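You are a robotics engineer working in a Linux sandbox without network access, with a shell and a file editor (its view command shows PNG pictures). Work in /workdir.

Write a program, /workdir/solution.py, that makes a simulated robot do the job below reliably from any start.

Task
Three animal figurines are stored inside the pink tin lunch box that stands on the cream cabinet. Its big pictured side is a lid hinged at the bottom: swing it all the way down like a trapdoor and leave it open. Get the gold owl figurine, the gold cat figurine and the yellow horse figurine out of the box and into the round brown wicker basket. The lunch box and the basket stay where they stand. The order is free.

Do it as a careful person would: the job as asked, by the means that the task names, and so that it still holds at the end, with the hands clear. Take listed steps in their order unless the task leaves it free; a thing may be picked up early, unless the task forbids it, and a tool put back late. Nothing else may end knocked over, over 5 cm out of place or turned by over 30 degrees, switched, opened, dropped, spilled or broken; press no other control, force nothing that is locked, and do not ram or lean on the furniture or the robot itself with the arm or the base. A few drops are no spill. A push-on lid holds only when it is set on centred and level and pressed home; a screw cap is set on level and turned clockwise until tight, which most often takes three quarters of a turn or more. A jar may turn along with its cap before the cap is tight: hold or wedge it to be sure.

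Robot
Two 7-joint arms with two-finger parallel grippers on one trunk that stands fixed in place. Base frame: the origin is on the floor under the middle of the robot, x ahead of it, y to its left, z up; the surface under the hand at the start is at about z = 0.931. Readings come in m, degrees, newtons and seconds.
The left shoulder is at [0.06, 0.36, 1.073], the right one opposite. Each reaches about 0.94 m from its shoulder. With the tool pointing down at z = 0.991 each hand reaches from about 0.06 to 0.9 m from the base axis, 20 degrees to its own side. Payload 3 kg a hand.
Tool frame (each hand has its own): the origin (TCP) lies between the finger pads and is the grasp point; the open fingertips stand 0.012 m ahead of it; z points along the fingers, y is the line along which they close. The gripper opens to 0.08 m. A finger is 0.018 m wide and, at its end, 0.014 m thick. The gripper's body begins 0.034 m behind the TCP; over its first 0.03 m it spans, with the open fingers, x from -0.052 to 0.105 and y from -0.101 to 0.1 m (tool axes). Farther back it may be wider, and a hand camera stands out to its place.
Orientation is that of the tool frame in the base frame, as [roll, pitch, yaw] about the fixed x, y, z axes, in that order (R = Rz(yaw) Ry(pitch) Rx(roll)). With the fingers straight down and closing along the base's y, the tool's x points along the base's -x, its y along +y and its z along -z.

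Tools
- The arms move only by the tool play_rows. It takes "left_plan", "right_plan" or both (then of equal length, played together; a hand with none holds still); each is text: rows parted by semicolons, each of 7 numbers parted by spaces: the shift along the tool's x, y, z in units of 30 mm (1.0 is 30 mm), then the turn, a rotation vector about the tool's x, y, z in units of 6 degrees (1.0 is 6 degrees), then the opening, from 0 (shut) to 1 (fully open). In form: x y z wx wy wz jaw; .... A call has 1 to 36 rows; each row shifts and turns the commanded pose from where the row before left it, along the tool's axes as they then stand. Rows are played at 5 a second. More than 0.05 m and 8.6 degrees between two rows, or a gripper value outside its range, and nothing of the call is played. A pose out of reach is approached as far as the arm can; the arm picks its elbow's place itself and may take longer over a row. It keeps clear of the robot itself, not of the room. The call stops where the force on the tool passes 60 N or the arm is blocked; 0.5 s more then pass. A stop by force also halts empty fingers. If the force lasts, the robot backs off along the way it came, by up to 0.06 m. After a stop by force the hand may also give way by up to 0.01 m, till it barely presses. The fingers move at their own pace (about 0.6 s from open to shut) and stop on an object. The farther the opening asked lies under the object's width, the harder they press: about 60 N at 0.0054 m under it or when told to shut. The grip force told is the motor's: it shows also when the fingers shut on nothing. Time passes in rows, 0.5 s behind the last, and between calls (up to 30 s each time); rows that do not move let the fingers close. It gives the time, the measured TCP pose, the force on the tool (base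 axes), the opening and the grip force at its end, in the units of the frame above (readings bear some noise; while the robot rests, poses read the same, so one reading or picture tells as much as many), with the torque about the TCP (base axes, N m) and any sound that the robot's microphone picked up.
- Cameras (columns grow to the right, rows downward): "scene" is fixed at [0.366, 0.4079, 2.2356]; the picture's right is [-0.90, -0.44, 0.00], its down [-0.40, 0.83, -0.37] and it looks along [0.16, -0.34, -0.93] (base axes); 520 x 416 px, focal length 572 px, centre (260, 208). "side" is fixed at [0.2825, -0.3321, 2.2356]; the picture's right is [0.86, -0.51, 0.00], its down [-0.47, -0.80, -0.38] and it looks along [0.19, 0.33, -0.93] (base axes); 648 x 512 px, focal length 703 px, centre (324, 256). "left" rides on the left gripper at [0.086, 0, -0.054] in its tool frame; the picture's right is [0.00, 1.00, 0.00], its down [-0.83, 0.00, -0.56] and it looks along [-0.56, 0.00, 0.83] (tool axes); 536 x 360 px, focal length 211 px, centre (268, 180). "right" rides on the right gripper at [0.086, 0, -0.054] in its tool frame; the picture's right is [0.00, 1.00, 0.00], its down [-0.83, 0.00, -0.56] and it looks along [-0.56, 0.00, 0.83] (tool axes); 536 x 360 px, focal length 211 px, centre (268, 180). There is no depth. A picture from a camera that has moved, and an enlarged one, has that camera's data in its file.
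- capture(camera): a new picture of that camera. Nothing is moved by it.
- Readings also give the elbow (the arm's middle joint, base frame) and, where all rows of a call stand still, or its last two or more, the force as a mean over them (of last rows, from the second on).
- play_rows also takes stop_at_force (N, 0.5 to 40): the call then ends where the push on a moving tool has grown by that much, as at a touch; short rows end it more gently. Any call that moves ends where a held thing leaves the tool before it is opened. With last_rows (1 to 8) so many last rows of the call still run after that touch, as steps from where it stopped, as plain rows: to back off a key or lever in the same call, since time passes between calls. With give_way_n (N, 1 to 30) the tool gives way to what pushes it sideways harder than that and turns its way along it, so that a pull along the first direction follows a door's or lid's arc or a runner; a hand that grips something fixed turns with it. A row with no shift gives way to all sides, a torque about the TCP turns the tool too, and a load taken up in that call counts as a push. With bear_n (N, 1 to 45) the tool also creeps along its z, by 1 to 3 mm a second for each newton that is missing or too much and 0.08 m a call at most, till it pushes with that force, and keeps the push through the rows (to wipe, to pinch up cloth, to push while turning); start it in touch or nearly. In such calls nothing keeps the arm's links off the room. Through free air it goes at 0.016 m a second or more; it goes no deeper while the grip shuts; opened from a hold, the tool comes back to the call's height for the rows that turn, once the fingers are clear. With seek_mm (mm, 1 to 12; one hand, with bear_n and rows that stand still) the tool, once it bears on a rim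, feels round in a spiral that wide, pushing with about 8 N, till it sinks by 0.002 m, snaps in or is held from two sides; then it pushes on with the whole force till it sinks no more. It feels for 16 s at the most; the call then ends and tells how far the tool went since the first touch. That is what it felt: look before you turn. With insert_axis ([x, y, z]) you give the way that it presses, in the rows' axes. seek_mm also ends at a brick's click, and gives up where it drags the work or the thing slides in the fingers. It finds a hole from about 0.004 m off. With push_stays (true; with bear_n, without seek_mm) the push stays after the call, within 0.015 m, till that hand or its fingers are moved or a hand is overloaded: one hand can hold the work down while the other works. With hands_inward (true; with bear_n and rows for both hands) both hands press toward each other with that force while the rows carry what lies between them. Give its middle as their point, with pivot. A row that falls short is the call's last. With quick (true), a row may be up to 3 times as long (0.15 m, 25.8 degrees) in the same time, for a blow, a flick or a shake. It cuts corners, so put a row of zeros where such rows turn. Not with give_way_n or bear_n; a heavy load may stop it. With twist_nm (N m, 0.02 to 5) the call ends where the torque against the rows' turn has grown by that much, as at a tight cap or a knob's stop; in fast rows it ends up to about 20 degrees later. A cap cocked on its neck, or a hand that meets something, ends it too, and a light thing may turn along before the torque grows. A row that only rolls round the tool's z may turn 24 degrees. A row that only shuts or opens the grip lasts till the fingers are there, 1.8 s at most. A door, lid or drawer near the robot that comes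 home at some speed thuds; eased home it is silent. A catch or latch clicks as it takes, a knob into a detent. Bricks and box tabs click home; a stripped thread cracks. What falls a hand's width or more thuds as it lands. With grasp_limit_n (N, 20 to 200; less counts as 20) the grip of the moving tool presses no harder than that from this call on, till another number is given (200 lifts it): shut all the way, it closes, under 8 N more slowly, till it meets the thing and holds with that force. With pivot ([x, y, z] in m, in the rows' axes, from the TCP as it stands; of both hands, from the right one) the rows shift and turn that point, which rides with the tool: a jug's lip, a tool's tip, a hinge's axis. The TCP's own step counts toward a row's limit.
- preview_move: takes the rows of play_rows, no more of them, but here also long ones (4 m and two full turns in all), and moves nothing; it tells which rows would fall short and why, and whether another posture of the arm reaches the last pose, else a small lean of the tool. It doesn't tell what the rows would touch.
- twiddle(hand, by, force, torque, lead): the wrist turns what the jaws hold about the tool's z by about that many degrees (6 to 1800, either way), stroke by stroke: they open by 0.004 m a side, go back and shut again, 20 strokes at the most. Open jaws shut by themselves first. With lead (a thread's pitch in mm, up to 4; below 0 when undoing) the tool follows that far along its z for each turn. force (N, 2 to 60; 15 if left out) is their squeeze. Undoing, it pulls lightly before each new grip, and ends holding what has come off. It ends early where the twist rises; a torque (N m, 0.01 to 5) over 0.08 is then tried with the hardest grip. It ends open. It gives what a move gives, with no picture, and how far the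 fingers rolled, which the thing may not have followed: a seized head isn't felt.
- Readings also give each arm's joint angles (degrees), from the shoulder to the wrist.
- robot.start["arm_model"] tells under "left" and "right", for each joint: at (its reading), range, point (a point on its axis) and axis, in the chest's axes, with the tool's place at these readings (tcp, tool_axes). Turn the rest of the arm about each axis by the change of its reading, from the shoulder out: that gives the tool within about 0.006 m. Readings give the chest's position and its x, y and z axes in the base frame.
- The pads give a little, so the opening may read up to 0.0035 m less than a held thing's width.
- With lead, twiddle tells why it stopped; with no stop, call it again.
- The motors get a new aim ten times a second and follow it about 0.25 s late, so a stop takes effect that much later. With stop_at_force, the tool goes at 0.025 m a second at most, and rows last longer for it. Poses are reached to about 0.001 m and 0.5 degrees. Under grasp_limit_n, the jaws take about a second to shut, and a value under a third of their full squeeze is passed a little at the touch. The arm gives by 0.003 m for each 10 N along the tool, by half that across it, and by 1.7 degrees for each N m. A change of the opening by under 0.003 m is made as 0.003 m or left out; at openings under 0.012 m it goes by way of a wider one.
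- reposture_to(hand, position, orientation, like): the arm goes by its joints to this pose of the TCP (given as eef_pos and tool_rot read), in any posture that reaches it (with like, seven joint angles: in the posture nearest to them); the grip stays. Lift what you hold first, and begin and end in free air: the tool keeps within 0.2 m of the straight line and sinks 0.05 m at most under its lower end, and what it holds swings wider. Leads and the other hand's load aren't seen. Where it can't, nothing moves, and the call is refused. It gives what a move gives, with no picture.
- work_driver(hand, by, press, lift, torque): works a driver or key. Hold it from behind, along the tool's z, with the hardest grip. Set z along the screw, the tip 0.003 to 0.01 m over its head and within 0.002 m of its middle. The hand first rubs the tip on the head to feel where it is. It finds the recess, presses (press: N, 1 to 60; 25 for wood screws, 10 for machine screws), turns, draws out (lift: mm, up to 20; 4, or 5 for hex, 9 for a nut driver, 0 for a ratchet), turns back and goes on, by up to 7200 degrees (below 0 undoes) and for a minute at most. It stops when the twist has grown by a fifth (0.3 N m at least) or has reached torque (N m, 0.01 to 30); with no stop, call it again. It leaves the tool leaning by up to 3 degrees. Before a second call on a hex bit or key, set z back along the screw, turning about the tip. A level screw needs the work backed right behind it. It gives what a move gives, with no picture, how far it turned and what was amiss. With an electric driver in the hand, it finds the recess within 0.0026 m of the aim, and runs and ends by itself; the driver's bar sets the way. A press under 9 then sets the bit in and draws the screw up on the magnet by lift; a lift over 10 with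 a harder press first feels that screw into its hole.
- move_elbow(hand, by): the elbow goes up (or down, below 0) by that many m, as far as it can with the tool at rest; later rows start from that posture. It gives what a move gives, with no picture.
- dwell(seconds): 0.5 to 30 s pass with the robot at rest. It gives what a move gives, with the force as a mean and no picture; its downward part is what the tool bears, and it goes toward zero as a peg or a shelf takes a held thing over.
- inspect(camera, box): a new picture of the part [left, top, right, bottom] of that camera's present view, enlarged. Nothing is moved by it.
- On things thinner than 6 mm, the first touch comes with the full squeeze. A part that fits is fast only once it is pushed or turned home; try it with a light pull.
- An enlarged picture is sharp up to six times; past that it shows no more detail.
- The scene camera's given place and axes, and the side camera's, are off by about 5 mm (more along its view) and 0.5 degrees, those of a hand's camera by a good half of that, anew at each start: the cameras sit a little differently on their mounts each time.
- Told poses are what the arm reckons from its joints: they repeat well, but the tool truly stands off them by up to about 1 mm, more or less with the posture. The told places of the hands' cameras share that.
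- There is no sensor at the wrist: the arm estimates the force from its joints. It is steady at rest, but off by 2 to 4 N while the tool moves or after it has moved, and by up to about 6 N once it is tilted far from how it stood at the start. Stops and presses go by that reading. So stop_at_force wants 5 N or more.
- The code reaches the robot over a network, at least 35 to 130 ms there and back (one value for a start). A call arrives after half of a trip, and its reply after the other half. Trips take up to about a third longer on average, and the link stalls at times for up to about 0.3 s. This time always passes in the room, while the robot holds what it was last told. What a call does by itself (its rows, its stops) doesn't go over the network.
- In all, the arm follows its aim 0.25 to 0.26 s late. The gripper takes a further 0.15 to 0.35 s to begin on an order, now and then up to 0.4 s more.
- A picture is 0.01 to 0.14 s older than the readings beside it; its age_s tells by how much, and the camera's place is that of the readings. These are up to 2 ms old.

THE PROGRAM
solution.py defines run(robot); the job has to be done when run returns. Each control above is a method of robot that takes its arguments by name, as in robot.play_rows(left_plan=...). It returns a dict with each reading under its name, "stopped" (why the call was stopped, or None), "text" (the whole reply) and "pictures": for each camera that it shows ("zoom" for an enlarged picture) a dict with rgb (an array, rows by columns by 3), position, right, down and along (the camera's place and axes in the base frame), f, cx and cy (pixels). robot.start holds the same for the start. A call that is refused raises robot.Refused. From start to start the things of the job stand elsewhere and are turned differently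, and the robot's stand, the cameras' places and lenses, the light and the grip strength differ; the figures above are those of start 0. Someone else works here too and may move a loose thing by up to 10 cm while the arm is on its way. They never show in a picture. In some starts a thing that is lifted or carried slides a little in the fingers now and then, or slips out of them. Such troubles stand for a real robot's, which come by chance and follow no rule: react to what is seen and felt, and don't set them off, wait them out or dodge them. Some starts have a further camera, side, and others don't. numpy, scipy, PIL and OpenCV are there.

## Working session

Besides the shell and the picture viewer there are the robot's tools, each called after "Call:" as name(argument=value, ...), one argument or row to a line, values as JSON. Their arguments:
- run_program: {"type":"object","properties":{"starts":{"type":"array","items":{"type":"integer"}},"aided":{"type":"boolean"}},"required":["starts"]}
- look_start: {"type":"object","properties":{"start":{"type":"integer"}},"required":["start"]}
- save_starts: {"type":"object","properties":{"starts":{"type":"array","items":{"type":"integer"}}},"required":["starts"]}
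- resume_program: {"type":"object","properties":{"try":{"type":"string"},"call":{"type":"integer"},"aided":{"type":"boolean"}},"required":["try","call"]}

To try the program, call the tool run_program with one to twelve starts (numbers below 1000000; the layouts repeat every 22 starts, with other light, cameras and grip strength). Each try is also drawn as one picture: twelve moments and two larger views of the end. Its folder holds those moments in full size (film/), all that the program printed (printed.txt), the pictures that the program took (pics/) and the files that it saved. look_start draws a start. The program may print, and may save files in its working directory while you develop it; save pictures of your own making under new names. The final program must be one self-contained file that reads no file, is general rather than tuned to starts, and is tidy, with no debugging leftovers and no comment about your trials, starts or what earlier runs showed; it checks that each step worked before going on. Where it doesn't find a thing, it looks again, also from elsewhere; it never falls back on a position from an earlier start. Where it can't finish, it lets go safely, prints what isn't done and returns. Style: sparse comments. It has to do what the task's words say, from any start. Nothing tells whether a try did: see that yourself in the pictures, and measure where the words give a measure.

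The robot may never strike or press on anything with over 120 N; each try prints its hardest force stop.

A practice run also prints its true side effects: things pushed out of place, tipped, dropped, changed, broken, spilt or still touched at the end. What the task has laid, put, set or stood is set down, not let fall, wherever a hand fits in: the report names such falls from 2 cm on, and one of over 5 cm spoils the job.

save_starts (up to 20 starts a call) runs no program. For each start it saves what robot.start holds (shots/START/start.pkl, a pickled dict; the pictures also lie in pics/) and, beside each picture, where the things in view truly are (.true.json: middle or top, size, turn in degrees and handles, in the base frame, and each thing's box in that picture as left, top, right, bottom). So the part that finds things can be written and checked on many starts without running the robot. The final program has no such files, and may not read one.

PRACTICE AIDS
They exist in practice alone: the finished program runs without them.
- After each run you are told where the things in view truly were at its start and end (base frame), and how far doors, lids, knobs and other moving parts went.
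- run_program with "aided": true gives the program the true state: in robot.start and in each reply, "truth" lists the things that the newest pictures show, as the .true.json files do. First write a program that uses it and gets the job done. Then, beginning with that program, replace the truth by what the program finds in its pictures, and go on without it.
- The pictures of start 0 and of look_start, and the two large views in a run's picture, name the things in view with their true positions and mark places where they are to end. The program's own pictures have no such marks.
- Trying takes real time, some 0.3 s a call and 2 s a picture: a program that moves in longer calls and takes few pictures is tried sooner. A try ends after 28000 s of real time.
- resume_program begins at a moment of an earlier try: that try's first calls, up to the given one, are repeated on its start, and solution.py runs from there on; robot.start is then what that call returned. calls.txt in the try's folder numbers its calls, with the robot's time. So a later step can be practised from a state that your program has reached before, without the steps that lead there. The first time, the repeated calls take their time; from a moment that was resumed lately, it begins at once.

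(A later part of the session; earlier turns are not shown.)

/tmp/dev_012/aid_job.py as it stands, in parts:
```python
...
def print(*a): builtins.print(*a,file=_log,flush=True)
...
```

Call:
run_program(
  starts=[330,331,332,333,334,335,336,337,338,339,340],
)

```text
start 330: the program ran to its end; ended at 367 s after 240 calls; force stops 0; side effects: none; picture: runs/063_start330/film.png
truly, at the start (base frame, m): lunch box lid middle [0.722, 0.187, 1.021], turned to 7.0 degrees (shut 0.0, open 90.0); owl figurine middle [0.759, 0.251, 0.976], turned -92.0 degrees; wicker basket middle [0.591, -0.178, 0.978], turned 177.0 degrees; horse figurine middle [0.765, 0.186, 0.972], turned -92.0 degrees; cat figurine middle [0.756, 0.122, 0.979], turned -92.0 degrees; compact disc case middle [0.562, 0.551, 1.314], turned -95.0 degrees; compact disc case middle [0.562, 0.551, 1.303], turned -93.0 degrees; compact disc case middle [0.562, 0.551, 1.292], turned -89.0 degrees; compact disc case middle [0.562, 0.551, 1.281], turned -93.0 degrees; paperback book middle [0.538, 0.475, 1.064], turned -2.0 degrees; paperback book middle [0.544, 0.498, 1.064], turned -2.0 degrees; paperback book middle [0.543, 0.521, 1.064], turned -2.0 degrees; paperback book middle [0.538, 0.544, 1.064], turned -2.0 degrees; paperback book middle [0.542, 0.569, 1.064], turned -2.0 degrees; paperback book middle [0.541, 0.592, 1.064], turned -2.0 degrees
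truly, at the end (base frame, m): lunch box lid middle [0.648, 0.189, 0.938], turned to 88.2 degrees (shut 0.0, open 90.0); owl figurine middle [0.596, -0.148, 0.978], turned -91.0 degrees; wicker basket middle [0.591, -0.178, 0.978], turned 177.0 degrees; horse figurine middle [0.554, -0.177, 0.974], turned -90.0 degrees; cat figurine middle [0.616, -0.202, 0.981], turned -91.0 degrees; paperback book middle [0.538, 0.475, 1.064], turned -2.0 degrees; compact disc case middle [0.562, 0.551, 1.281], turned -93.0 degrees; compact disc case middle [0.562, 0.551, 1.292], turned -89.0 degrees; compact disc case middle [0.562, 0.551, 1.303], turned -93.0 degrees; compact disc case middle [0.562, 0.551, 1.314], turned -95.0 degrees; paperback book middle [0.544, 0.498, 1.064], turned -2.0 degrees; paperback book middle [0.543, 0.521, 1.064], turned -2.0 degrees; paperback book middle [0.538, 0.544, 1.064], turned -2.0 degrees; paperback book middle [0.542, 0.569, 1.064], turned -2.0 degrees; paperback book middle [0.541, 0.592, 1.064], turned -2.0 degrees; paperback book middle [0.544, 0.617, 1.064], turned -2.0 degrees
truly, parts that move: lunch box lid turns from 0 (shut) to 90 (open) degrees: 7 at the start, 7 to 88.2 on the way, 88.2 at the end

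start 331: the program ran to its end; ended at 353 s after 226 calls; force stops 0; side effects: none; picture: runs/063_start331/film.png
truly, at the start (base frame, m): lunch box lid middle [0.695, 0.133, 1.018], turned to 7.0 degrees (shut 0.0, open 90.0); owl figurine middle [0.737, 0.194, 0.971], turned -96.0 degrees; wicker basket middle [0.615, -0.194, 0.975], turned 30.0 degrees; horse figurine middle [0.738, 0.128, 0.968], turned -96.0 degrees; cat figurine middle [0.723, 0.064, 0.974], turned -96.0 degrees; compact disc case middle [0.632, 0.572, 1.287], turned -93.0 degrees; compact disc case middle [0.632, 0.572, 1.277], turned -98.0 degrees; paperback book middle [0.602, 0.498, 1.06], turned -6.0 degrees; paperback book middle [0.609, 0.521, 1.06], turned -6.0 degrees; paperback book middle [0.61, 0.544, 1.06], turned -6.0 degrees; paperback book middle [0.607, 0.567, 1.06], turned -6.0 degrees
truly, at the end (base frame, m): lunch box lid middle [0.62, 0.141, 0.934], turned to 88.2 degrees (shut 0.0, open 90.0); owl figurine middle [0.589, -0.213, 0.973], turned -157.0 degrees; wicker basket middle [0.616, -0.194, 0.975], turned 30.0 degrees; horse figurine middle [0.625, -0.165, 0.969], turned -96.0 degrees; cat figurine middle [0.638, -0.219, 0.976], turned -102.0 degrees; paperback book middle [0.602, 0.498, 1.06], turned -6.0 degrees; paperback book middle [0.609, 0.521, 1.06], turned -6.0 degrees; compact disc case middle [0.632, 0.572, 1.277], turned -98.0 degrees; compact disc case middle [0.632, 0.572, 1.287], turned -93.0 degrees; paperback book middle [0.61, 0.544, 1.06], turned -6.0 degrees; paperback book middle [0.607, 0.567, 1.06], turned -6.0 degrees; paperback book middle [0.613, 0.592, 1.06], turned -6.0 degrees; paperback book middle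 [0.614, 0.615, 1.06], turned -6.0 degrees
truly, parts that move: lunch box lid turns from 0 (shut) to 90 (open) degrees: 7 at the start, 7 to 88.2 on the way, 88.2 at the end

start 332: the program ran to its end; ended at 341 s after 212 calls; force stops 0; side effects: none; picture: runs/063_start332/film.png
truly, at the start (base frame, m): lunch box lid middle [0.581, 0.17, 1.016], turned to 7.0 degrees (shut 0.0, open 90.0); owl figurine middle [0.612, 0.237, 0.97], turned -86.0 degrees; wicker basket middle [0.551, -0.086, 0.975], turned -165.0 degrees; horse figurine middle [0.625, 0.173, 0.966], turned -86.0 degrees; cat figurine middle [0.622, 0.107, 0.973], turned -86.0 degrees; compact disc case middle [0.543, 0.598, 1.298], turned -88.0 degrees; compact disc case middle [0.543, 0.598, 1.286], turned -83.0 degrees; compact disc case middle [0.543, 0.598, 1.275], turned -87.0 degrees; paperback book middle [0.527, 0.52, 1.058], turned 4.0 degrees; paperback book middle [0.53, 0.543, 1.058], turned 4.0 degrees; paperback book middle [0.527, 0.566, 1.058], turned 4.0 degrees; lunch box middle [0.638, 0.174, 1.029], turned -86.0 degrees; paperback book middle [0.52, 0.589, 1.058], turned 4.0 degrees; paperback book middle [0.521, 0.614, 1.058], turned 4.0 degrees; paperback book middle [0.518, 0.637, 1.058], turned 4.0 degrees
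truly, at the end (base frame, m): lunch box lid middle [0.506, 0.164, 0.932], turned to 88.2 degrees (shut 0.0, open 90.0); owl figurine middle [0.519, -0.073, 0.972], turned -105.0 degrees; wicker basket middle [0.552, -0.084, 0.975], turned -164.0 degrees; horse figurine middle [0.562, -0.113, 0.968], turned -88.0 degrees; cat figurine middle [0.576, -0.063, 0.975], turned -88.0 degrees; paperback book middle [0.527, 0.52, 1.058], turned 4.0 degrees; compact disc case middle [0.543, 0.598, 1.275], turned -87.0 degrees; compact disc case middle [0.543, 0.598, 1.286], turned -83.0 degrees; compact disc case middle [0.543, 0.598, 1.298], turned -88.0 degrees; paperback book middle [0.53, 0.543, 1.058], turned 4.0 degrees; paperback book middle [0.527, 0.566, 1.058], turned 4.0 degrees; paperback book middle [0.52, 0.589, 1.058], turned 4.0 degrees; paperback book middle [0.521, 0.614, 1.058], turned 4.0 degrees; paperback book middle [0.518, 0.637, 1.058], turned 4.0 degrees; paperback book middle [0.518, 0.662, 1.058], turned 4.0 degrees; paperback book middle [0.519, 0.686, 1.058], turned 4.0 degrees
truly, parts that move: lunch box lid turns from 0 (shut) to 90 (open) degrees: 7 at the start, 7 to 88.2 on the way, 88.2 at the end

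start 333: the program ran to its end; ended at 343 s after 232 calls; force stops 0; side effects: none; picture: runs/063_start333/film.png
truly, at the start (base frame, m): lunch box lid middle [0.623, 0.225, 1.031], turned to 7.1 degrees (shut 0.0, open 90.0); owl figurine middle [0.658, 0.29, 0.982], turned -90.0 degrees; wicker basket middle [0.823, -0.026, 0.986], turned -151.0 degrees; horse figurine middle [0.659, 0.225, 0.978], turned -90.0 degrees; cat figurine middle [0.659, 0.16, 0.985], turned -90.0 degrees; paperback book middle [0.542, 0.577, 1.071], turned 0.0 degrees; lunch box middle [0.68, 0.225, 1.045], turned -90.0 degrees; paperback book middle [0.546, 0.6, 1.071], turned 0.0 degrees; paperback book middle [0.545, 0.624, 1.071], turned 0.0 degrees; paperback book middle [0.539, 0.647, 1.071], turned 0.0 degrees; paperback book middle [0.542, 0.672, 1.071], turned 0.0 degrees; paperback book middle [0.54, 0.695, 1.071], turned 0.0 degrees; paperback book middle [0.542, 0.72, 1.071], turned 0.0 degrees
truly, at the end (base frame, m): lunch box lid middle [0.546, 0.224, 0.946], turned to 88.2 degrees (shut 0.0, open 90.0); owl figurine middle [0.82, 0.005, 0.984], turned -109.0 degrees; wicker basket middle [0.816, -0.025, 0.986], turned -156.0 degrees; horse figurine middle [0.777, -0.02, 0.98], turned -96.0 degrees; cat figurine middle [0.832, -0.051, 0.987], turned -90.0 degrees; paperback book middle [0.542, 0.577, 1.071], turned 0.0 degrees; paperback book middle [0.546, 0.6, 1.071], turned 0.0 degrees; paperback book middle [0.545, 0.624, 1.071], turned 0.0 degrees; paperback book middle [0.539, 0.647, 1.071], turned 0.0 degrees; paperback book middle [0.542, 0.672, 1.071], turned 0.0 degrees; paperback book middle [0.54, 0.695, 1.071], turned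 0.0 degrees; paperback book middle [0.542, 0.72, 1.071], turned 0.0 degrees
truly, parts that move: lunch box lid turns from 0 (shut) to 90 (open) degrees: 7.1 at the start, 7.1 to 88.2 on the way, 88.2 at the end

start 334: the program ran to its end; ended at 340 s after 216 calls; force stops 0; side effects: none; picture: runs/063_start334/film.png
truly, at the start (base frame, m): lunch box lid middle [0.767, 0.038, 1.017], turned to 7.0 degrees (shut 0.0, open 90.0); owl figurine middle [0.808, 0.1, 0.971], turned -94.0 degrees; wicker basket middle [0.76, -0.239, 0.972], turned -166.0 degrees; horse figurine middle [0.811, 0.035, 0.967], turned -94.0 degrees; cat figurine middle [0.799, -0.03, 0.974], turned -94.0 degrees; paperback book middle [0.608, 0.463, 1.052], turned -4.0 degrees; paperback book middle [0.615, 0.486, 1.052], turned -4.0 degrees; paperback book middle [0.615, 0.509, 1.052], turned -4.0 degrees; lunch box middle [0.824, 0.034, 1.03], turned -94.0 degrees; paperback book middle [0.611, 0.533, 1.052], turned -4.0 degrees; paperback book middle [0.616, 0.557, 1.052], turned -4.0 degrees
truly, at the end (base frame, m): lunch box lid middle [0.691, 0.044, 0.932], turned to 88.2 degrees (shut 0.0, open 90.0); owl figurine middle [0.786, -0.22, 0.973], turned -94.0 degrees; wicker basket middle [0.761, -0.239, 0.972], turned -166.0 degrees; horse figurine middle [0.769, -0.268, 0.969], turned -94.0 degrees; cat figurine middle [0.728, -0.229, 0.976], turned -95.0 degrees; paperback book middle [0.608, 0.463, 1.052], turned -4.0 degrees; paperback book middle [0.615, 0.486, 1.052], turned -4.0 degrees; paperback book middle [0.615, 0.509, 1.052], turned -4.0 degrees; paperback book middle [0.611, 0.533, 1.052], turned -4.0 degrees; paperback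 book middle [0.616, 0.557, 1.052], turned -4.0 degrees; paperback book middle [0.616, 0.581, 1.052], turned -4.0 degrees; paperback book middle [0.62, 0.605, 1.052], turned -4.0 degrees
truly, parts that move: lunch box lid turns from 0 (shut) to 90 (open) degrees: 7 at the start, 7 to 88.2 on the way, 88.2 at the end

start 335: the program ran to its end; ended at 360 s after 226 calls; force stops 0; side effects: none; picture: runs/063_start335/film.png
truly, at the start (base frame, m): lunch box lid middle [0.537, 0.092, 1.018], turned to 7.0 degrees (shut 0.0, open 90.0); owl figurine middle [0.575, 0.154, 0.975], turned -94.0 degrees; wicker basket middle [0.602, -0.223, 0.978], turned 134.0 degrees; horse figurine middle [0.578, 0.089, 0.971], turned -94.0 degrees; cat figurine middle [0.567, 0.025, 0.978], turned -94.0 degrees; lunch box middle [0.591, 0.088, 1.03], turned -94.0 degrees
truly, at the end (base frame, m): lunch box lid middle [0.468, 0.096, 0.937], turned to 88.2 degrees (shut 0.0, open 90.0); owl figurine middle [0.585, -0.196, 0.977], turned -113.0 degrees; wicker basket middle [0.602, -0.224, 0.978], turned 135.0 degrees; horse figurine middle [0.627, -0.222, 0.973], turned -95.0 degrees; cat figurine middle [0.571, -0.246, 0.98], turned -93.0 degrees
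truly, parts that move: lunch box lid turns from 0 (shut) to 90 (open) degrees: 7 at the start, 7 to 88.2 on the way, 88.2 at the end

start 336: the program ran to its end; ended at 437 s after 298 calls; force stops 0; side effects: none; picture: runs/063_start336/film.png
truly, at the start (base frame, m): lunch box lid middle [0.592, 0.112, 1.015], turned to 7.0 degrees (shut 0.0, open 90.0); owl figurine middle [0.631, 0.175, 0.97], turned -94.0 degrees; wicker basket middle [0.491, -0.219, 0.975], turned 17.0 degrees; horse figurine middle [0.635, 0.109, 0.966], turned -94.0 degrees; cat figurine middle [0.623, 0.045, 0.973], turned -94.0 degrees; lunch box middle [0.648, 0.108, 1.028], turned -94.0 degrees; paperback book middle [0.591, 0.466, 1.057], turned -4.0 degrees; paperback book middle [0.597, 0.488, 1.057], turned -4.0 degrees; paperback book middle [0.597, 0.512, 1.057], turned -4.0 degrees; paperback book middle [0.593, 0.535, 1.057], turned -4.0 degrees; paperback book middle [0.598, 0.56, 1.057], turned -4.0 degrees; paperback book middle [0.597, 0.583, 1.057], turned -4.0 degrees
truly, at the end (base frame, m): lunch box lid middle [0.518, 0.116, 0.932], turned to 88.2 degrees (shut 0.0, open 90.0); owl figurine middle [0.486, -0.254, 0.972], turned -54.0 degrees; wicker basket middle [0.491, -0.219, 0.975], turned 17.0 degrees; horse figurine middle [0.515, -0.22, 0.968], turned -80.0 degrees; cat figurine middle [0.483, -0.187, 0.975], turned -54.0 degrees; paperback book middle [0.591, 0.466, 1.057], turned -4.0 degrees; paperback book middle [0.597, 0.488, 1.057], turned -4.0 degrees; paperback book middle [0.597, 0.512, 1.057], turned -4.0 degrees; paperback book middle [0.593, 0.535, 1.057], turned -4.0 degrees; paperback book middle [0.598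, 0.56, 1.057], turned -4.0 degrees; paperback book middle [0.597, 0.583, 1.057], turned -4.0 degrees; paperback book middle [0.601, 0.608, 1.057], turned -4.0 degrees; paperback book middle [0.605, 0.631, 1.057], turned -4.0 degrees
truly, parts that move: lunch box lid turns from 0 (shut) to 90 (open) degrees: 7 at the start, 7 to 88.2 on the way, 88.2 at the end

start 337: the program ran to its end; ended at 350 s after 233 calls; force stops 0; side effects: none; picture: runs/063_start337/film.png
truly, at the start (base frame, m): lunch box lid middle [0.835, 0.092, 1.012], turned to 7.0 degrees (shut 0.0, open 90.0); owl figurine middle [0.874, 0.154, 0.965], turned -94.0 degrees; wicker basket middle [0.81, -0.243, 0.97], turned 4.0 degrees; horse figurine middle [0.877, 0.089, 0.962], turned -94.0 degrees; cat figurine middle [0.864, 0.025, 0.968], turned -94.0 degrees; compact disc case middle [0.648, 0.537, 1.273], turned -96.0 degrees; paperback book middle [0.621, 0.461, 1.052], turned -4.0 degrees; paperback book middle [0.627, 0.484, 1.052], turned -4.0 degrees; paperback book middle [0.627, 0.507, 1.052], turned -4.0 degrees; paperback book middle [0.623, 0.531, 1.052], turned -4.0 degrees; paperback book middle [0.628, 0.556, 1.052], turned -4.0 degrees
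truly, at the end (base frame, m): lunch box lid middle [0.76, 0.097, 0.929], turned to 88.2 degrees (shut 0.0, open 90.0); owl figurine middle [0.828, -0.219, 0.967], turned -93.0 degrees; wicker basket middle [0.808, -0.245, 0.97], turned 5.0 degrees; horse figurine middle [0.772, -0.245, 0.963], turned -94.0 degrees; cat figurine middle [0.822, -0.271, 0.97], turned -94.0 degrees; paperback book middle [0.621, 0.461, 1.052], turned -4.0 degrees; compact disc case middle [0.648, 0.537, 1.273], turned -96.0 degrees; paperback book middle [0.627, 0.484, 1.052], turned -4.0 degrees; paperback book middle [0.627, 0.507, 1.052], turned -4.0 degrees; paperback book middle [0.623, 0.531, 1.052], turned -4.0 degrees; paperback book middle [0.628, 0.556, 1.052], turned -4.0 degrees; paperback book middle [0.628, 0.579, 1.052], turned -4.0 degrees
truly, parts that move: lunch box lid turns from 0 (shut) to 90 (open) degrees: 7 at the start, 7 to 88.2 on the way, 88.2 at the end

start 338: the program ran to its end; ended at 426 s after 291 calls; force stops 0; side effects: none; picture: runs/063_start338/film.png
truly, at the start (base frame, m): lunch box lid middle [0.706, 0.277, 1.018], turned to 7.0 degrees (shut 0.0, open 90.0); owl figurine middle [0.735, 0.344, 0.972], turned -86.0 degrees; wicker basket middle [0.849, -0.07, 0.975], turned -46.0 degrees; horse figurine middle [0.748, 0.28, 0.968], turned -86.0 degrees; cat figurine middle [0.745, 0.214, 0.975], turned -86.0 degrees; paperback book middle [0.492, 0.55, 1.057], turned 4.0 degrees; paperback book middle [0.495, 0.574, 1.057], turned 4.0 degrees; paperback book middle [0.492, 0.597, 1.057], turned 4.0 degrees; paperback book middle [0.485, 0.619, 1.057], turned 4.0 degrees; paperback book middle [0.486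, 0.645, 1.057], turned 4.0 degrees; paperback book middle [0.483, 0.668, 1.057], turned 4.0 degrees; paperback book middle [0.483, 0.693, 1.057], turned 4.0 degrees
truly, at the end (base frame, m): lunch box lid middle [0.632, 0.27, 0.935], turned to 88.2 degrees (shut 0.0, open 90.0); owl figurine middle [0.85, -0.04, 0.973], turned -126.0 degrees; wicker basket middle [0.847, -0.07, 0.975], turned -47.0 degrees; horse figurine middle [0.813, -0.071, 0.97], turned -85.0 degrees; cat figurine middle [0.864, -0.096, 0.976], turned -86.0 degrees; paperback book middle [0.492, 0.55, 1.057], turned 4.0 degrees; paperback book middle [0.495, 0.574, 1.057], turned 4.0 degrees; paperback book middle [0.492, 0.597, 1.057], turned 4.0 degrees; paperback book middle [0.485, 0.619, 1.057], turned 4.0 degrees; paperback book middle [0.486, 0.645, 1.057], turned 4.0 degrees; paperback book middle [0.483, 0.668, 1.057], turned 4.0 degrees; paperback book middle [0.483, 0.693, 1.057], turned 4.0 degrees; paperback book middle [0.483, 0.716, 1.057], turned 4.0 degrees
truly, parts that move: lunch box lid turns from 0 (shut) to 90 (open) degrees: 7 at the start, 7 to 88.2 on the way, 88.2 at the end

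start 339: the program ran to its end; ended at 365 s after 215 calls; force stops 0; side effects: none; picture: runs/063_start339/film.png
truly, at the start (base frame, m): lunch box lid middle [0.713, 0.105, 1.017], turned to 7.0 degrees (shut 0.0, open 90.0); owl figurine middle [0.749, 0.169, 0.973], turned -92.0 degrees; wicker basket middle [0.691, -0.188, 0.978], turned 18.0 degrees; horse figurine middle [0.754, 0.104, 0.97], turned -92.0 degrees; cat figurine middle [0.746, 0.039, 0.977], turned -92.0 degrees; paperback book middle [0.571, 0.463, 1.062], turned -2.0 degrees; paperback book middle [0.576, 0.486, 1.062], turned -2.0 degrees; paperback book middle [0.576, 0.51, 1.062], turned -2.0 degrees; paperback book middle [0.571, 0.533, 1.062], turned -2.0 degrees
truly, at the end (base frame, m): lunch box lid middle [0.639, 0.108, 0.935], turned to 88.2 degrees (shut 0.0, open 90.0); owl figurine middle [0.681, -0.154, 0.976], turned -91.0 degrees; wicker basket middle [0.69, -0.19, 0.978], turned 19.0 degrees; horse figurine middle [0.716, -0.19, 0.972], turned -87.0 degrees; cat figurine middle [0.681, -0.225, 0.979], turned -132.0 degrees; paperback book middle [0.571, 0.463, 1.062], turned -2.0 degrees; paperback book middle [0.576, 0.486, 1.062], turned -2.0 degrees; paperback book middle [0.576, 0.51, 1.062], turned -2.0 degrees; paperback book middle [0.571, 0.533, 1.062], turned -2.0 degrees; paperback book middle [0.575, 0.558, 1.062], turned -2.0 degrees; paperback book middle [0.574, 0.581, 1.062], turned -2.0 degrees; paperback book middle [0.577, 0.606, 1.062], turned -2.0 degrees; paperback book middle [0.58, 0.629, 1.062], turned -2.0 degrees
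truly, parts that move: lunch box lid turns from 0 (shut) to 90 (open) degrees: 7 at the start, 7 to 88.2 on the way, 88.2 at the end

start 340: the program ran to its end; ended at 512 s after 349 calls; force stops 0; side effects: none; picture: runs/063_start340/film.png
truly, at the start (base frame, m): lunch box lid middle [0.575, 0.214, 1.02], turned to 7.0 degrees (shut 0.0, open 90.0); owl figurine middle [0.605, 0.281, 0.977], turned -88.0 degrees; wicker basket middle [0.846, -0.091, 0.983], turned -146.0 degrees; horse figurine middle [0.615, 0.216, 0.974], turned -88.0 degrees; cat figurine middle [0.612, 0.151, 0.981], turned -88.0 degrees; paperback book middle [0.522, 0.565, 1.064], turned 2.0 degrees; lunch box middle [0.628, 0.216, 1.032], turned -88.0 degrees; paperback book middle [0.526, 0.589, 1.064], turned 2.0 degrees; paperback book middle [0.523, 0.612, 1.064], turned 2.0 degrees; paperback book middle [0.517, 0.635, 1.064], turned 2.0 degrees; paperback book middle [0.519, 0.66, 1.064], turned 2.0 degrees; paperback book middle [0.516, 0.683, 1.064], turned 2.0 degrees
truly, at the end (base frame, m): lunch box lid middle [0.505, 0.211, 0.94], turned to 88.2 degrees (shut 0.0, open 90.0); owl figurine middle [0.814, -0.1, 0.98], turned -137.0 degrees; wicker basket middle [0.842, -0.092, 0.983], turned -145.0 degrees; horse figurine middle [0.856, -0.12, 0.976], turned -68.0 degrees; cat figurine middle [0.836, -0.059, 0.983], turned -56.0 degrees; paperback book middle [0.522, 0.565, 1.064], turned 2.0 degrees; paperback book middle [0.526, 0.589, 1.064], turned 2.0 degrees; paperback book middle [0.523, 0.612, 1.064], turned 2.0 degrees; paperback book middle [0.517, 0.635, 1.064], turned 2.0 degrees; paperback book middle [0.519, 0.66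, 1.064], turned 2.0 degrees; paperback book middle [0.516, 0.683, 1.064], turned 2.0 degrees; paperback book middle [0.518, 0.708, 1.064], turned 2.0 degrees; paperback book middle [0.518, 0.731, 1.064], turned 2.0 degrees
truly, parts that move: lunch box lid turns from 0 (shut) to 90 (open) degrees: 7 at the start, 7 to 88.2 on the way, 88.2 at the end
```

Call:
run_program(
  starts=[341,342,343,344,345,346,347,348,349,350,351],
)

```text
start 341: the program ran to its end; ended at 405 s after 266 calls; force stops 0; side effects: none; picture: runs/064_start341/film.png
truly, at the start (base frame, m): lunch box lid middle [0.839, 0.191, 1.015], turned to 7.0 degrees (shut 0.0, open 90.0); owl figurine middle [0.876, 0.255, 0.969], turned -92.0 degrees; wicker basket middle [0.775, -0.11, 0.972], turned -139.0 degrees; horse figurine middle [0.882, 0.19, 0.965], turned -92.0 degrees; cat figurine middle [0.872, 0.125, 0.972], turned -92.0 degrees; paperback book middle [0.591, 0.551, 1.056], turned -2.0 degrees; paperback book middle [0.597, 0.574, 1.056], turned -2.0 degrees; paperback book middle [0.596, 0.598, 1.056], turned -2.0 degrees; paperback book middle [0.591, 0.621, 1.056], turned -2.0 degrees; paperback book middle [0.595, 0.646, 1.056], turned -2.0 degrees; paperback book middle [0.594, 0.669, 1.056], turned -2.0 degrees; paperback book middle [0.597, 0.694, 1.056], turned -2.0 degrees; paperback book middle [0.6, 0.717, 1.056], turned -2.0 degrees
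truly, at the end (base frame, m): lunch box lid middle [0.765, 0.193, 0.932], turned to 88.2 degrees (shut 0.0, open 90.0); owl figurine middle [0.8, -0.132, 0.971], turned -109.0 degrees; wicker basket middle [0.775, -0.11, 0.972], turned -139.0 degrees; horse figurine middle [0.783, -0.079, 0.967], turned -107.0 degrees; cat figurine middle [0.737, -0.112, 0.974], turned -95.0 degrees; paperback book middle [0.591, 0.551, 1.056], turned -2.0 degrees; paperback book middle [0.597, 0.574, 1.056], turned -2.0 degrees; paperback book middle [0.596, 0.598, 1.056], turned -2.0 degrees; paperback book middle [0.591, 0.621, 1.056], turned -2.0 degrees; paperback book middle [0.595, 0.646, 1.056], turned -2.0 degrees; paperback book middle [0.594, 0.669, 1.056], turned -2.0 degrees
truly, parts that move: lunch box lid turns from 0 (shut) to 90 (open) degrees: 7 at the start, 7 to 88.2 on the way, 88.2 at the end

start 342: the program ran to its end; ended at 356 s after 217 calls; force stops 0; side effects: none; picture: runs/064_start342/film.png
truly, at the start (base frame, m): lunch box lid middle [0.762, 0.084, 1.022], turned to 7.0 degrees (shut 0.0, open 90.0); owl figurine middle [0.801, 0.147, 0.976], turned -93.0 degrees; wicker basket middle [0.855, -0.146, 0.982], turned -13.0 degrees; horse figurine middle [0.805, 0.081, 0.972], turned -93.0 degrees; cat figurine middle [0.793, 0.017, 0.979], turned -93.0 degrees; compact disc case middle [0.621, 0.557, 1.293], turned -91.0 degrees; compact disc case middle [0.621, 0.557, 1.282], turned -95.0 degrees; paperback book middle [0.594, 0.482, 1.063], turned -3.0 degrees; paperback book middle [0.601, 0.505, 1.063], turned -3.0 degrees; paperback book middle [0.601, 0.528, 1.063], turned -3.0 degrees; paperback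 book middle [0.596, 0.551, 1.063], turned -3.0 degrees; paperback book middle [0.601, 0.576, 1.063], turned -3.0 degrees; lunch box middle [0.818, 0.08, 1.035], turned -93.0 degrees
truly, at the end (base frame, m): lunch box lid middle [0.687, 0.088, 0.939], turned to 88.2 degrees (shut 0.0, open 90.0); owl figurine middle [0.866, -0.124, 0.978], turned -33.0 degrees; wicker basket middle [0.852, -0.147, 0.982], turned -11.0 degrees; horse figurine middle [0.816, -0.147, 0.974], turned -92.0 degrees; cat figurine middle [0.862, -0.173, 0.981], turned -96.0 degrees; paperback book middle [0.594, 0.482, 1.063], turned -3.0 degrees; compact disc case middle [0.621, 0.557, 1.282], turned -95.0 degrees; paperback book middle [0.601, 0.505, 1.063], turned -3.0 degrees; compact disc case middle [0.621, 0.557, 1.293], turned -91.0 degrees; paperback book middle [0.601, 0.528, 1.063], turned -3.0 degrees; paperback book middle [0.596, 0.551, 1.063], turned -3.0 degrees; paperback book middle [0.601, 0.576, 1.063], turned -3.0 degrees; paperback book middle [0.601, 0.599, 1.063], turned -3.0 degrees; paperback book middle [0.605, 0.624, 1.063], turned -3.0 degrees; paperback book middle [0.608, 0.647, 1.063], turned -3.0 degrees
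truly, parts that move: lunch box lid turns from 0 (shut) to 90 (open) degrees: 7 at the start, 7 to 88.2 on the way, 88.2 at the end

start 343: the program ran to its end; ended at 351 s after 224 calls; force stops 0; side effects: none; picture: runs/064_start343/film.png
truly, at the start (base frame, m): lunch box lid middle [0.664, 0.254, 1.024], turned to 7.0 degrees (shut 0.0, open 90.0); owl figurine middle [0.691, 0.322, 0.979], turned -84.0 degrees; wicker basket middle [0.614, -0.055, 0.982], turned 62.0 degrees; horse figurine middle [0.706, 0.258, 0.976], turned -84.0 degrees; cat figurine middle [0.707, 0.193, 0.983], turned -84.0 degrees; paperback book middle [0.468, 0.587, 1.065], turned 6.0 degrees; paperback book middle [0.47, 0.61, 1.065], turned 6.0 degrees; paperback book middle [0.466, 0.633, 1.065], turned 6.0 degrees; paperback book middle [0.458, 0.656, 1.065], turned 6.0 degrees; lunch box middle [0.719, 0.26, 1.037], turned -84.0 degrees; paperback book middle [0.459, 0.681, 1.065], turned 6.0 degrees; paperback book middle [0.454, 0.704, 1.065], turned 6.0 degrees
truly, at the end (base frame, m): lunch box lid middle [0.59, 0.245, 0.942], turned to 88.2 degrees (shut 0.0, open 90.0); owl figurine middle [0.581, -0.043, 0.981], turned -57.0 degrees; wicker basket middle [0.615, -0.053, 0.982], turned 62.0 degrees; horse figurine middle [0.623, -0.078, 0.977], turned -103.0 degrees; cat figurine middle [0.626, -0.03, 0.984], turned -87.0 degrees; paperback book middle [0.468, 0.587, 1.065], turned 6.0 degrees; paperback book middle [0.47, 0.61, 1.065], turned 6.0 degrees; paperback book middle [0.466, 0.633, 1.065], turned 6.0 degrees; paperback book middle [0.458, 0.656, 1.065], turned 6.0 degrees; paperback book middle [0.459, 0.681, 1.065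], turned 6.0 degrees; paperback book middle [0.454, 0.704, 1.065], turned 6.0 degrees; paperback book middle [0.454, 0.729, 1.065], turned 6.0 degrees
truly, parts that move: lunch box lid turns from 0 (shut) to 90 (open) degrees: 7 at the start, 7 to 88.2 on the way, 88.2 at the end

start 344: the program ran to its end; ended at 420 s after 276 calls; force stops 0; side effects: none; picture: runs/064_start344/film.png
truly, at the start (base frame, m): lunch box lid middle [0.767, 0.081, 1.014], turned to 7.0 degrees (shut 0.0, open 90.0); owl figurine middle [0.808, 0.143, 0.97], turned -95.0 degrees; wicker basket middle [0.583, -0.144, 0.972], turned 159.0 degrees; horse figurine middle [0.81, 0.077, 0.966], turned -95.0 degrees; cat figurine middle [0.798, 0.013, 0.973], turned -95.0 degrees; paperback book middle [0.606, 0.42, 1.056], turned -5.0 degrees; paperback book middle [0.613, 0.443, 1.056], turned -5.0 degrees; paperback book middle [0.614, 0.466, 1.056], turned -5.0 degrees; paperback book middle [0.61, 0.49, 1.056], turned -5.0 degrees; paperback book middle [0.616, 0.514, 1.056], turned -5.0 degrees; paperback book middle [0.616, 0.538, 1.056], turned -5.0 degrees; paperback book middle [0.621, 0.562, 1.056], turned -5.0 degrees
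truly, at the end (base frame, m): lunch box lid middle [0.693, 0.088, 0.931], turned to 88.2 degrees (shut 0.0, open 90.0); owl figurine middle [0.577, -0.106, 0.972], turned -111.0 degrees; wicker basket middle [0.584, -0.144, 0.972], turned 159.0 degrees; horse figurine middle [0.606, -0.142, 0.968], turned -90.0 degrees; cat figurine middle [0.576, -0.177, 0.975], turned -53.0 degrees; paperback book middle [0.606, 0.42, 1.056], turned -5.0 degrees; paperback book middle [0.613, 0.443, 1.056], turned -5.0 degrees; paperback book middle [0.61, 0.49, 1.056], turned -5.0 degrees; paperback book middle [0.614, 0.466, 1.056], turned -5.0 degrees; paperback book middle [0.616, 0.514, 1.056], turned -5.0 degrees; paperback book middle [0.616, 0.538, 1.056], turned -5.0 degrees; paperback book middle [0.621, 0.562, 1.056], turned -5.0 degrees; paperback book middle [0.625, 0.585, 1.056], turned -5.0 degrees
truly, parts that move: lunch box lid turns from 0 (shut) to 90 (open) degrees: 7 at the start, 7 to 88.2 on the way, 88.2 at the end

start 345: the program ran to its end; ended at 330 s after 211 calls; force stops 0; side effects: none; picture: runs/064_start345/film.png
truly, at the start (base frame, m): lunch box lid middle [0.617, 0.129, 1.016], turned to 7.0 degrees (shut 0.0, open 90.0); owl figurine middle [0.652, 0.194, 0.97], turned -90.0 degrees; wicker basket middle [0.547, -0.125, 0.975], turned 159.0 degrees; horse figurine middle [0.66, 0.129, 0.966], turned -90.0 degrees; cat figurine middle [0.652, 0.064, 0.973], turned -90.0 degrees; lunch box middle [0.673, 0.129, 1.029], turned -90.0 degrees; compact disc case middle [0.605, 0.559, 1.275], turned -91.0 degrees; compact disc case middle [0.605, 0.559, 1.285], turned -87.0 degrees; paperback book middle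 [0.584, 0.482, 1.053], turned 0.0 degrees; paperback book middle [0.588, 0.505, 1.053], turned 0.0 degrees; paperback book middle [0.587, 0.528, 1.053], turned 0.0 degrees; paperback book middle [0.581, 0.551, 1.053], turned 0.0 degrees; paperback book middle [0.584, 0.576, 1.053], turned 0.0 degrees; paperback book middle [0.582, 0.6, 1.053], turned 0.0 degrees; paperback book middle [0.585, 0.625, 1.053], turned 0.0 degrees
truly, at the end (base frame, m): lunch box lid middle [0.542, 0.129, 0.932], turned to 88.2 degrees (shut 0.0, open 90.0); owl figurine middle [0.543, -0.094, 0.972], turned -88.0 degrees; wicker basket middle [0.547, -0.123, 0.975], turned 160.0 degrees; horse figurine middle [0.576, -0.125, 0.968], turned -48.0 degrees; cat figurine middle [0.514, -0.133, 0.975], turned -87.0 degrees; compact disc case middle [0.605, 0.559, 1.275], turned -91.0 degrees; compact disc case middle [0.605, 0.559, 1.285], turned -87.0 degrees; paperback book middle [0.584, 0.482, 1.053], turned 0.0 degrees; paperback book middle [0.588, 0.505, 1.053], turned 0.0 degrees; paperback book middle [0.587, 0.528, 1.053], turned 0.0 degrees; paperback book middle [0.581, 0.551, 1.053], turned 0.0 degrees; paperback book middle [0.584, 0.576, 1.053], turned 0.0 degrees; paperback book middle [0.582, 0.6, 1.053], turned 0.0 degrees; paperback book middle [0.585, 0.625, 1.053], turned 0.0 degrees; paperback book middle [0.587, 0.648, 1.053], turned 0.0 degrees
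truly, parts that move: lunch box lid turns from 0 (shut) to 90 (open) degrees: 7 at the start, 7 to 88.2 on the way, 88.2 at the end

start 346: the program ran to its end; ended at 352 s after 216 calls; force stops 0; side effects: none; picture: runs/064_start346/film.png
truly, at the start (base frame, m): lunch box lid middle [0.652, 0.126, 1.015], turned to 7.0 degrees (shut 0.0, open 90.0); owl figurine middle [0.687, 0.191, 0.971], turned -90.0 degrees; wicker basket middle [0.653, -0.166, 0.974], turned 17.0 degrees; horse figurine middle [0.694, 0.125, 0.967], turned -90.0 degrees; cat figurine middle [0.687, 0.061, 0.974], turned -90.0 degrees; paperback book middle [0.564, 0.479, 1.055], turned 0.0 degrees; paperback book middle [0.569, 0.502, 1.055], turned 0.0 degrees; paperback book middle [0.567, 0.526, 1.055], turned 0.0 degrees; paperback book middle [0.562, 0.549, 1.055], turned 0.0 degrees; paperback book middle [0.565, 0.574, 1.055], turned 0.0 degrees; paperback book middle [0.563, 0.597, 1.055], turned 0.0 degrees; lunch box middle [0.707, 0.125, 1.028], turned -90.0 degrees; paperback book middle [0.566, 0.622, 1.055], turned 0.0 degrees
truly, at the end (base frame, m): lunch box lid middle [0.578, 0.126, 0.933], turned to 88.2 degrees (shut 0.0, open 90.0); owl figurine middle [0.663, -0.136, 0.976], turned -50.0 degrees; wicker basket middle [0.651, -0.167, 0.974], turned 18.0 degrees; horse figurine middle [0.616, -0.168, 0.969], turned -90.0 degrees; cat figurine middle [0.673, -0.184, 0.976], turned -92.0 degrees; paperback book middle [0.564, 0.479, 1.055], turned 0.0 degrees; paperback book middle [0.569, 0.502, 1.055], turned 0.0 degrees; paperback book middle [0.567, 0.526, 1.055], turned 0.0 degrees; paperback book middle [0.562, 0.549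, 1.055], turned 0.0 degrees; paperback book middle [0.565, 0.574, 1.055], turned 0.0 degrees; paperback book middle [0.563, 0.597, 1.055], turned 0.0 degrees; paperback book middle [0.566, 0.622, 1.055], turned 0.0 degrees; paperback book middle [0.568, 0.645, 1.055], turned 0.0 degrees
truly, parts that move: lunch box lid turns from 0 (shut) to 90 (open) degrees: 7 at the start, 7 to 88.2 on the way, 88.2 at the end

start 347: the program ran to its end; ended at 452 s after 277 calls; force stops 0; side effects: none; picture: runs/064_start347/film.png
truly, at the start (base frame, m): lunch box lid middle [0.771, 0.131, 1.024], turned to 7.0 degrees (shut 0.0, open 90.0); owl figurine middle [0.803, 0.197, 0.979], turned -89.0 degrees; wicker basket middle [0.806, -0.117, 0.986], turned 44.0 degrees; horse figurine middle [0.812, 0.132, 0.975], turned -89.0 degrees; cat figurine middle [0.806, 0.067, 0.982], turned -89.0 degrees; compact disc case middle [0.591, 0.619, 1.296], turned -86.0 degrees; compact disc case middle [0.591, 0.619, 1.286], turned -90.0 degrees; paperback book middle [0.57, 0.542, 1.068], turned 1.0 degrees; paperback book middle [0.575, 0.565, 1.068], turned 1.0 degrees
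truly, at the end (base frame, m): lunch box lid middle [0.698, 0.13, 0.943], turned to 88.2 degrees (shut 0.0, open 90.0); owl figurine middle [0.794, -0.085, 0.962], turned -79.0 degrees; wicker basket middle [0.805, -0.117, 0.986], turned 44.0 degrees; horse figurine middle [0.769, -0.12, 0.977], turned -88.0 degrees; cat figurine middle [0.819, -0.143, 0.984], turned -106.0 degrees; paperback book middle [0.57, 0.542, 1.068], turned 1.0 degrees; paperback book middle [0.575, 0.565, 1.068], turned 1.0 degrees; compact disc case middle [0.591, 0.619, 1.286], turned -90.0 degrees; paperback book middle [0.573, 0.588, 1.068], turned 1.0 degrees; compact disc case middle [0.591, 0.619, 1.296], turned -86.0 degrees; paperback book middle [0.567, 0.611, 1.068], turned 1.0 degrees; paperback book middle [0.57, 0.636, 1.068], turned 1.0 degrees; paperback book middle [0.567, 0.659, 1.068], turned 1.0 degrees; paperback book middle [0.569, 0.684, 1.068], turned 1.0 degrees
truly, parts that move: lunch box lid turns from 0 (shut) to 90 (open) degrees: 7 at the start, 7 to 88.2 on the way, 88.2 at the end

start 348: the program ran to its end; ended at 343 s after 225 calls; force stops 0; side effects: none; picture: runs/064_start348/film.png
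truly, at the start (base frame, m): lunch box lid middle [0.688, 0.279, 1.009], turned to 7.0 degrees (shut 0.0, open 90.0); owl figurine middle [0.719, 0.345, 0.967], turned -88.0 degrees; wicker basket middle [0.625, -0.097, 0.971], turned 177.0 degrees; horse figurine middle [0.729, 0.28, 0.963], turned -88.0 degrees; cat figurine middle [0.726, 0.215, 0.97], turned -88.0 degrees; paperback book middle [0.483, 0.552, 1.053], turned 2.0 degrees; paperback book middle [0.487, 0.575, 1.053], turned 2.0 degrees; paperback book middle [0.484, 0.598, 1.053], turned 2.0 degrees; paperback book middle [0.478, 0.621, 1.053], turned 2.0 degrees; paperback book middle [0.48, 0.647, 1.053], turned 2.0 degrees; paperback book middle [0.477, 0.67, 1.053], turned 2.0 degrees
truly, at the end (base frame, m): lunch box lid middle [0.616, 0.274, 0.928], turned to 88.2 degrees (shut 0.0, open 90.0); owl figurine middle [0.643, -0.127, 0.969], turned -47.0 degrees; wicker basket middle [0.625, -0.097, 0.971], turned 177.0 degrees; horse figurine middle [0.633, -0.068, 0.965], turned -109.0 degrees; cat figurine middle [0.591, -0.099, 0.972], turned -67.0 degrees; paperback book middle [0.483, 0.552, 1.053], turned 2.0 degrees; paperback book middle [0.487, 0.575, 1.053], turned 2.0 degrees; paperback book middle [0.484, 0.598, 1.053], turned 2.0 degrees; paperback book middle [0.478, 0.621, 1.053], turned 2.0 degrees; paperback book middle [0.48, 0.647, 1.053], turned 2.0 degrees; paperback book middle [0.477, 0.67, 1.053], turned 2.0 degrees; paperback book middle [0.478, 0.695, 1.053], turned 2.0 degrees; paperback book middle [0.479, 0.718, 1.053], turned 2.0 degrees
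truly, parts that move: lunch box lid turns from 0 (shut) to 90 (open) degrees: 7 at the start, 7 to 88.2 on the way, 88.2 at the end

start 349: the program ran to its end; ended at 446 s after 296 calls; force stops 0; side effects: none; picture: runs/064_start349/film.png
truly, at the start (base frame, m): lunch box lid middle [0.758, -0.327, 1.021], turned to 7.0 degrees (shut 0.0, open 90.0); owl figurine middle [0.824, -0.297, 0.977], turned -128.0 degrees; wicker basket middle [0.461, -0.486, 0.982], turned -142.0 degrees; horse figurine middle [0.79, -0.353, 0.973], turned -128.0 degrees; cat figurine middle [0.745, -0.4, 0.98], turned -128.0 degrees; paperback book middle [0.758, 0.122, 1.064], turned -38.0 degrees; paperback book middle [0.776, 0.137, 1.064], turned -38.0 degrees; paperback book middle [0.789, 0.156, 1.064], turned -38.0 degrees; paperback book middle [0.799, 0.178, 1.064], turned -38.0 degrees; paperback book middle [0.817, 0.196, 1.064], turned -38.0 degrees; paperback book middle [0.83, 0.215, 1.064], turned -38.0 degrees
truly, at the end (base frame, m): lunch box lid middle [0.7, -0.282, 0.939], turned to 88.2 degrees (shut 0.0, open 90.0); owl figurine middle [0.503, -0.479, 0.983], turned -85.0 degrees; wicker basket middle [0.461, -0.486, 0.982], turned -142.0 degrees; horse figurine middle [0.474, -0.509, 0.975], turned -128.0 degrees; cat figurine middle [0.463, -0.455, 0.982], turned -133.0 degrees
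truly, parts that move: lunch box lid turns from 0 (shut) to 90 (open) degrees: 7 at the start, 7 to 88.2 on the way, 88.2 at the end

start 350: the program ran to its end; ended at 347 s after 218 calls; force stops 0; side effects: none; picture: runs/064_start350/film.png
truly, at the start (base frame, m): lunch box lid middle [0.652, 0.189, 1.021], turned to 7.1 degrees (shut 0.0, open 90.0); owl figurine middle [0.686, 0.254, 0.977], turned -90.0 degrees; wicker basket middle [0.667, -0.104, 0.98], turned -36.0 degrees; horse figurine middle [0.694, 0.189, 0.974], turned -90.0 degrees; cat figurine middle [0.688, 0.124, 0.981], turned -90.0 degrees; paperback book middle [0.497, 0.541, 1.062], turned 0.0 degrees; paperback book middle [0.502, 0.564, 1.062], turned 0.0 degrees; paperback book middle [0.5, 0.587, 1.062], turned 0.0 degrees; lunch box middle [0.706, 0.189, 1.034], turned -90.0 degrees; paperback book middle [0.494, 0.61, 1.062], turned 0.0 degrees; paperback book middle [0.498, 0.635, 1.062], turned 0.0 degrees; paperback book middle [0.496, 0.659, 1.062], turned 0.0 degrees
truly, at the end (base frame, m): lunch box lid middle [0.579, 0.189, 0.94], turned to 88.2 degrees (shut 0.0, open 90.0); owl figurine middle [0.659, -0.135, 0.979], turned -93.0 degrees; wicker basket middle [0.667, -0.104, 0.98], turned -36.0 degrees; horse figurine middle [0.696, -0.103, 0.975], turned -91.0 degrees; cat figurine middle [0.656, -0.071, 0.982], turned -92.0 degrees; paperback book middle [0.497, 0.541, 1.062], turned 0.0 degrees; paperback book middle [0.502, 0.564, 1.062], turned 0.0 degrees; paperback book middle [0.5, 0.587, 1.062], turned 0.0 degrees; paperback book middle [0.494, 0.61, 1.062], turned 0.0 degrees; paperback book middle [0.498, 0.635, 1.062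], turned 0.0 degrees; paperback book middle [0.496, 0.659, 1.062], turned 0.0 degrees; paperback book middle [0.498, 0.684, 1.062], turned 0.0 degrees; paperback book middle [0.5, 0.707, 1.062], turned 0.0 degrees
truly, parts that move: lunch box lid turns from 0 (shut) to 90 (open) degrees: 7.1 at the start, 7.1 to 88.2 on the way, 88.2 at the end

start 351: the program ran to its end; ended at 748 s after 446 calls; force stops 0; side effects: none; picture: runs/064_start351/film.png
truly, at the start (base frame, m): lunch box lid middle [0.712, 0.062, 1.01], turned to 7.0 degrees (shut 0.0, open 90.0); owl figurine middle [0.75, 0.125, 0.969], turned -95.0 degrees; wicker basket middle [0.561, -0.225, 0.971], turned -168.0 degrees; horse figurine middle [0.753, 0.059, 0.965], turned -95.0 degrees; cat figurine middle [0.742, -0.005, 0.972], turned -95.0 degrees; paperback book middle [0.55, 0.468, 1.054], turned -5.0 degrees; paperback book middle [0.557, 0.49, 1.054], turned -5.0 degrees; paperback book middle [0.557, 0.514, 1.054], turned -5.0 degrees; paperback book middle [0.554, 0.537, 1.054], turned -5.0 degrees; paperback book middle [0.559, 0.562, 1.054], turned -5.0 degrees; paperback book middle [0.559, 0.585, 1.054], turned -5.0 degrees
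truly, at the end (base frame, m): lunch box lid middle [0.641, 0.069, 0.93], turned to 88.2 degrees (shut 0.0, open 90.0); owl figurine middle [0.553, -0.261, 0.971], turned -96.0 degrees; wicker basket middle [0.561, -0.225, 0.971], turned -168.0 degrees; horse figurine middle [0.55, -0.193, 0.941], turned 112.0 degrees; cat figurine middle [0.6, -0.23, 0.974], turned -80.0 degrees; paperback book middle [0.55, 0.468, 1.054], turned -5.0 degrees; paperback book middle [0.557, 0.49, 1.054], turned -5.0 degrees; paperback book middle [0.557, 0.514, 1.054], turned -5.0 degrees; paperback book middle [0.554, 0.537, 1.054], turned -5.0 degrees; paperback book middle [0.559, 0.562, 1.054], turned -5.0 degrees; paperback book middle [0.559, 0.585, 1.054], turned -5.0 degrees; paperback book middle [0.563, 0.61, 1.054], turned -5.0 degrees; paperback book middle [0.567, 0.633, 1.054], turned -5.0 degrees
truly, parts that move: lunch box lid turns from 0 (shut) to 90 (open) degrees: 7 at the start, 7 to 88.2 on the way, 88.2 at the end
```

```bash
cd /workdir; ls runs/064_start351 runs/064_start351/film; sed -n 60,75p runs/064_start351/calls.txt | cut -c1-200; python - <<'E'
import glob,re,cv2,numpy as np
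ims=[]
for d in sorted(glob.glob('runs/06[34]_*')):
    L=[l.strip() for l in open(d+'/calls.txt')]
    K=[next((k for k in('dwell','inspect','play_rows','reposture') if k in l),'') for l in L]
    sl=[L[i][:40] for i in range(len(K)-1) if K[i]=='dwell' and K[i+1]!='inspect']
    print(d,len(L),sl,repr(open(d+'/printed.txt').read()[:80]) if glob.glob(d+'/printed.txt') else '')
    im=cv2.resize(cv2.imread(d+'/film.png')[600:,:640],(400,250),interpolation=cv2.INTER_AREA); cv2.putText(im,d[-3:],(2,18),0,0.6,(0,255,255),2); ims.append(im)
ims+=[0*ims[0]]*2
cv2.imwrite('v/ends.png',np.vstack([np.hstack(ims[i:i+4]) for i in range(0,24,4)]))
E
cmp solution.py bak/solution_063.py && echo same; grep -n '#' solution.py | cut -c1-150; grep -n 'print(' solution.py
```

```text
runs/064_start351:
calls.txt
film
film.png
pics
printed.txt
solution.py

runs/064_start351/film:
00_0s.png
01_39s.png
02_68s.png
03_107s.png
04_136s.png
05_180s.png
06_235s.png
07_318s.png
08_405s.png
09_508s.png
10_626s.png
11_748s.png
60 115.6 s play_rows
61 118.4 s play_rows
62 120.0 s play_rows
63 122.1 s play_rows
64 124.5 s play_rows
65 124.6 s inspect
66 124.8 s inspect
67 125.0 s inspect
68 126.2 s inspect
69 128.9 s reposture_to
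70 130.6 s reposture_to
71 132.4 s reposture_to
72 134.2 s reposture_to
73 136.2 s reposture_to
74 138.3 s reposture_to
75 139.2 s play_rows
runs/063_start330 240 [] ''
runs/063_start331 226 [] ''
runs/063_start332 212 [] ''
runs/063_start333 232 [] ''
runs/063_start334 216 [] ''
runs/063_start335 226 [] ''
runs/063_start336 298 ['121 188.4 s dwell'] ''
runs/063_start337 233 [] ''
runs/063_start338 291 ['219 331.2 s dwell'] ''
runs/063_start339 215 [] ''
runs/063_start340 349 ['148 238.6 s dwell', '217 326.2 s dwell'] ''
runs/064_start341 266 [] ''
runs/064_start342 217 [] ''
runs/064_start343 224 [] ''
runs/064_start344 276 ['146 233.9 s dwell'] ''
runs/064_start345 211 [] ''
runs/064_start346 216 [] ''
runs/064_start347 277 ['185 301.9 s dwell'] ''
runs/064_start348 224 [] ''
runs/064_start349 296 ['171 256.7 s dwell', '230 340.4 s dwell'] ''
runs/064_start350 216 [] ''
runs/064_start351 445 ['86 152.7 s dwell', '174 306.1 s dwell', '252 432.5 s dwell'] ''
same
21:ROUGH_TOP, ROUGH_DEPTH = 0.93, 0.54  # of the cabinet
37:# ---------------------------------------------------------------- geometry
159:# ---------------------------------------------------------------- the robot's shape and kinematics
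295:# ---------------------------------------------------------------- the things of the job
301:    leeway: float = 0.0  # how far the closing direction may differ from the bearing
313:    plump: bool = False  # the fingers find no hollows in it
534:    top: np.ndarray = None  # a frame on the cabinet's top
535:    edges: tuple = None  # its front, back and right edge in that frame
609:# ---------------------------------------------------------------- moving the arms
822:# ---------------------------------------------------------------- planning the lid and the transfers
826:EASY, RISKY, POOR = 7, 13, 18  # costs of a transfer
845:    # Half way down the hand stands still and the opening fingers lower the lid; this keeps the palm off the top.
879:    lead: tuple = ()  # a first stretch, away from the cabinet's edge
883:    basket: Basket = None  # where the basket stood when a goal in it was chosen
1165:    # A foot that touches the lid's edge would take the box along, so it is swung inward before the lift.
1280:# ---------------------------------------------------------------- pictures
1390:    share: float = 0.0  # of the visible outline that met an edge
1538:    # The corner may be out of sight, so the shelf is taken to reach nearly to the cabinet's front at least.
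1688:        # The owl mirrors what is round it and has no colour to go by.
1706:# ---------------------------------------------------------------- keeping track of the room
1945:            # Unless it shows beside the basket, it lies hidden under the others.
1954:        # A doubtful find is tested by gripping it, which one in the basket never is.
1961:# ---------------------------------------------------------------- the job
1963:TURN = 3  # setbacks after which another figurine gets its turn
2176:                print(f"The {hand} arm isn't drawn back: {why}.")
2179:            print(f"Not done: {lack} ({self.troubles.get(name, 'not got to')}).")
2187:        print(f"Giving up: {why}.")
```

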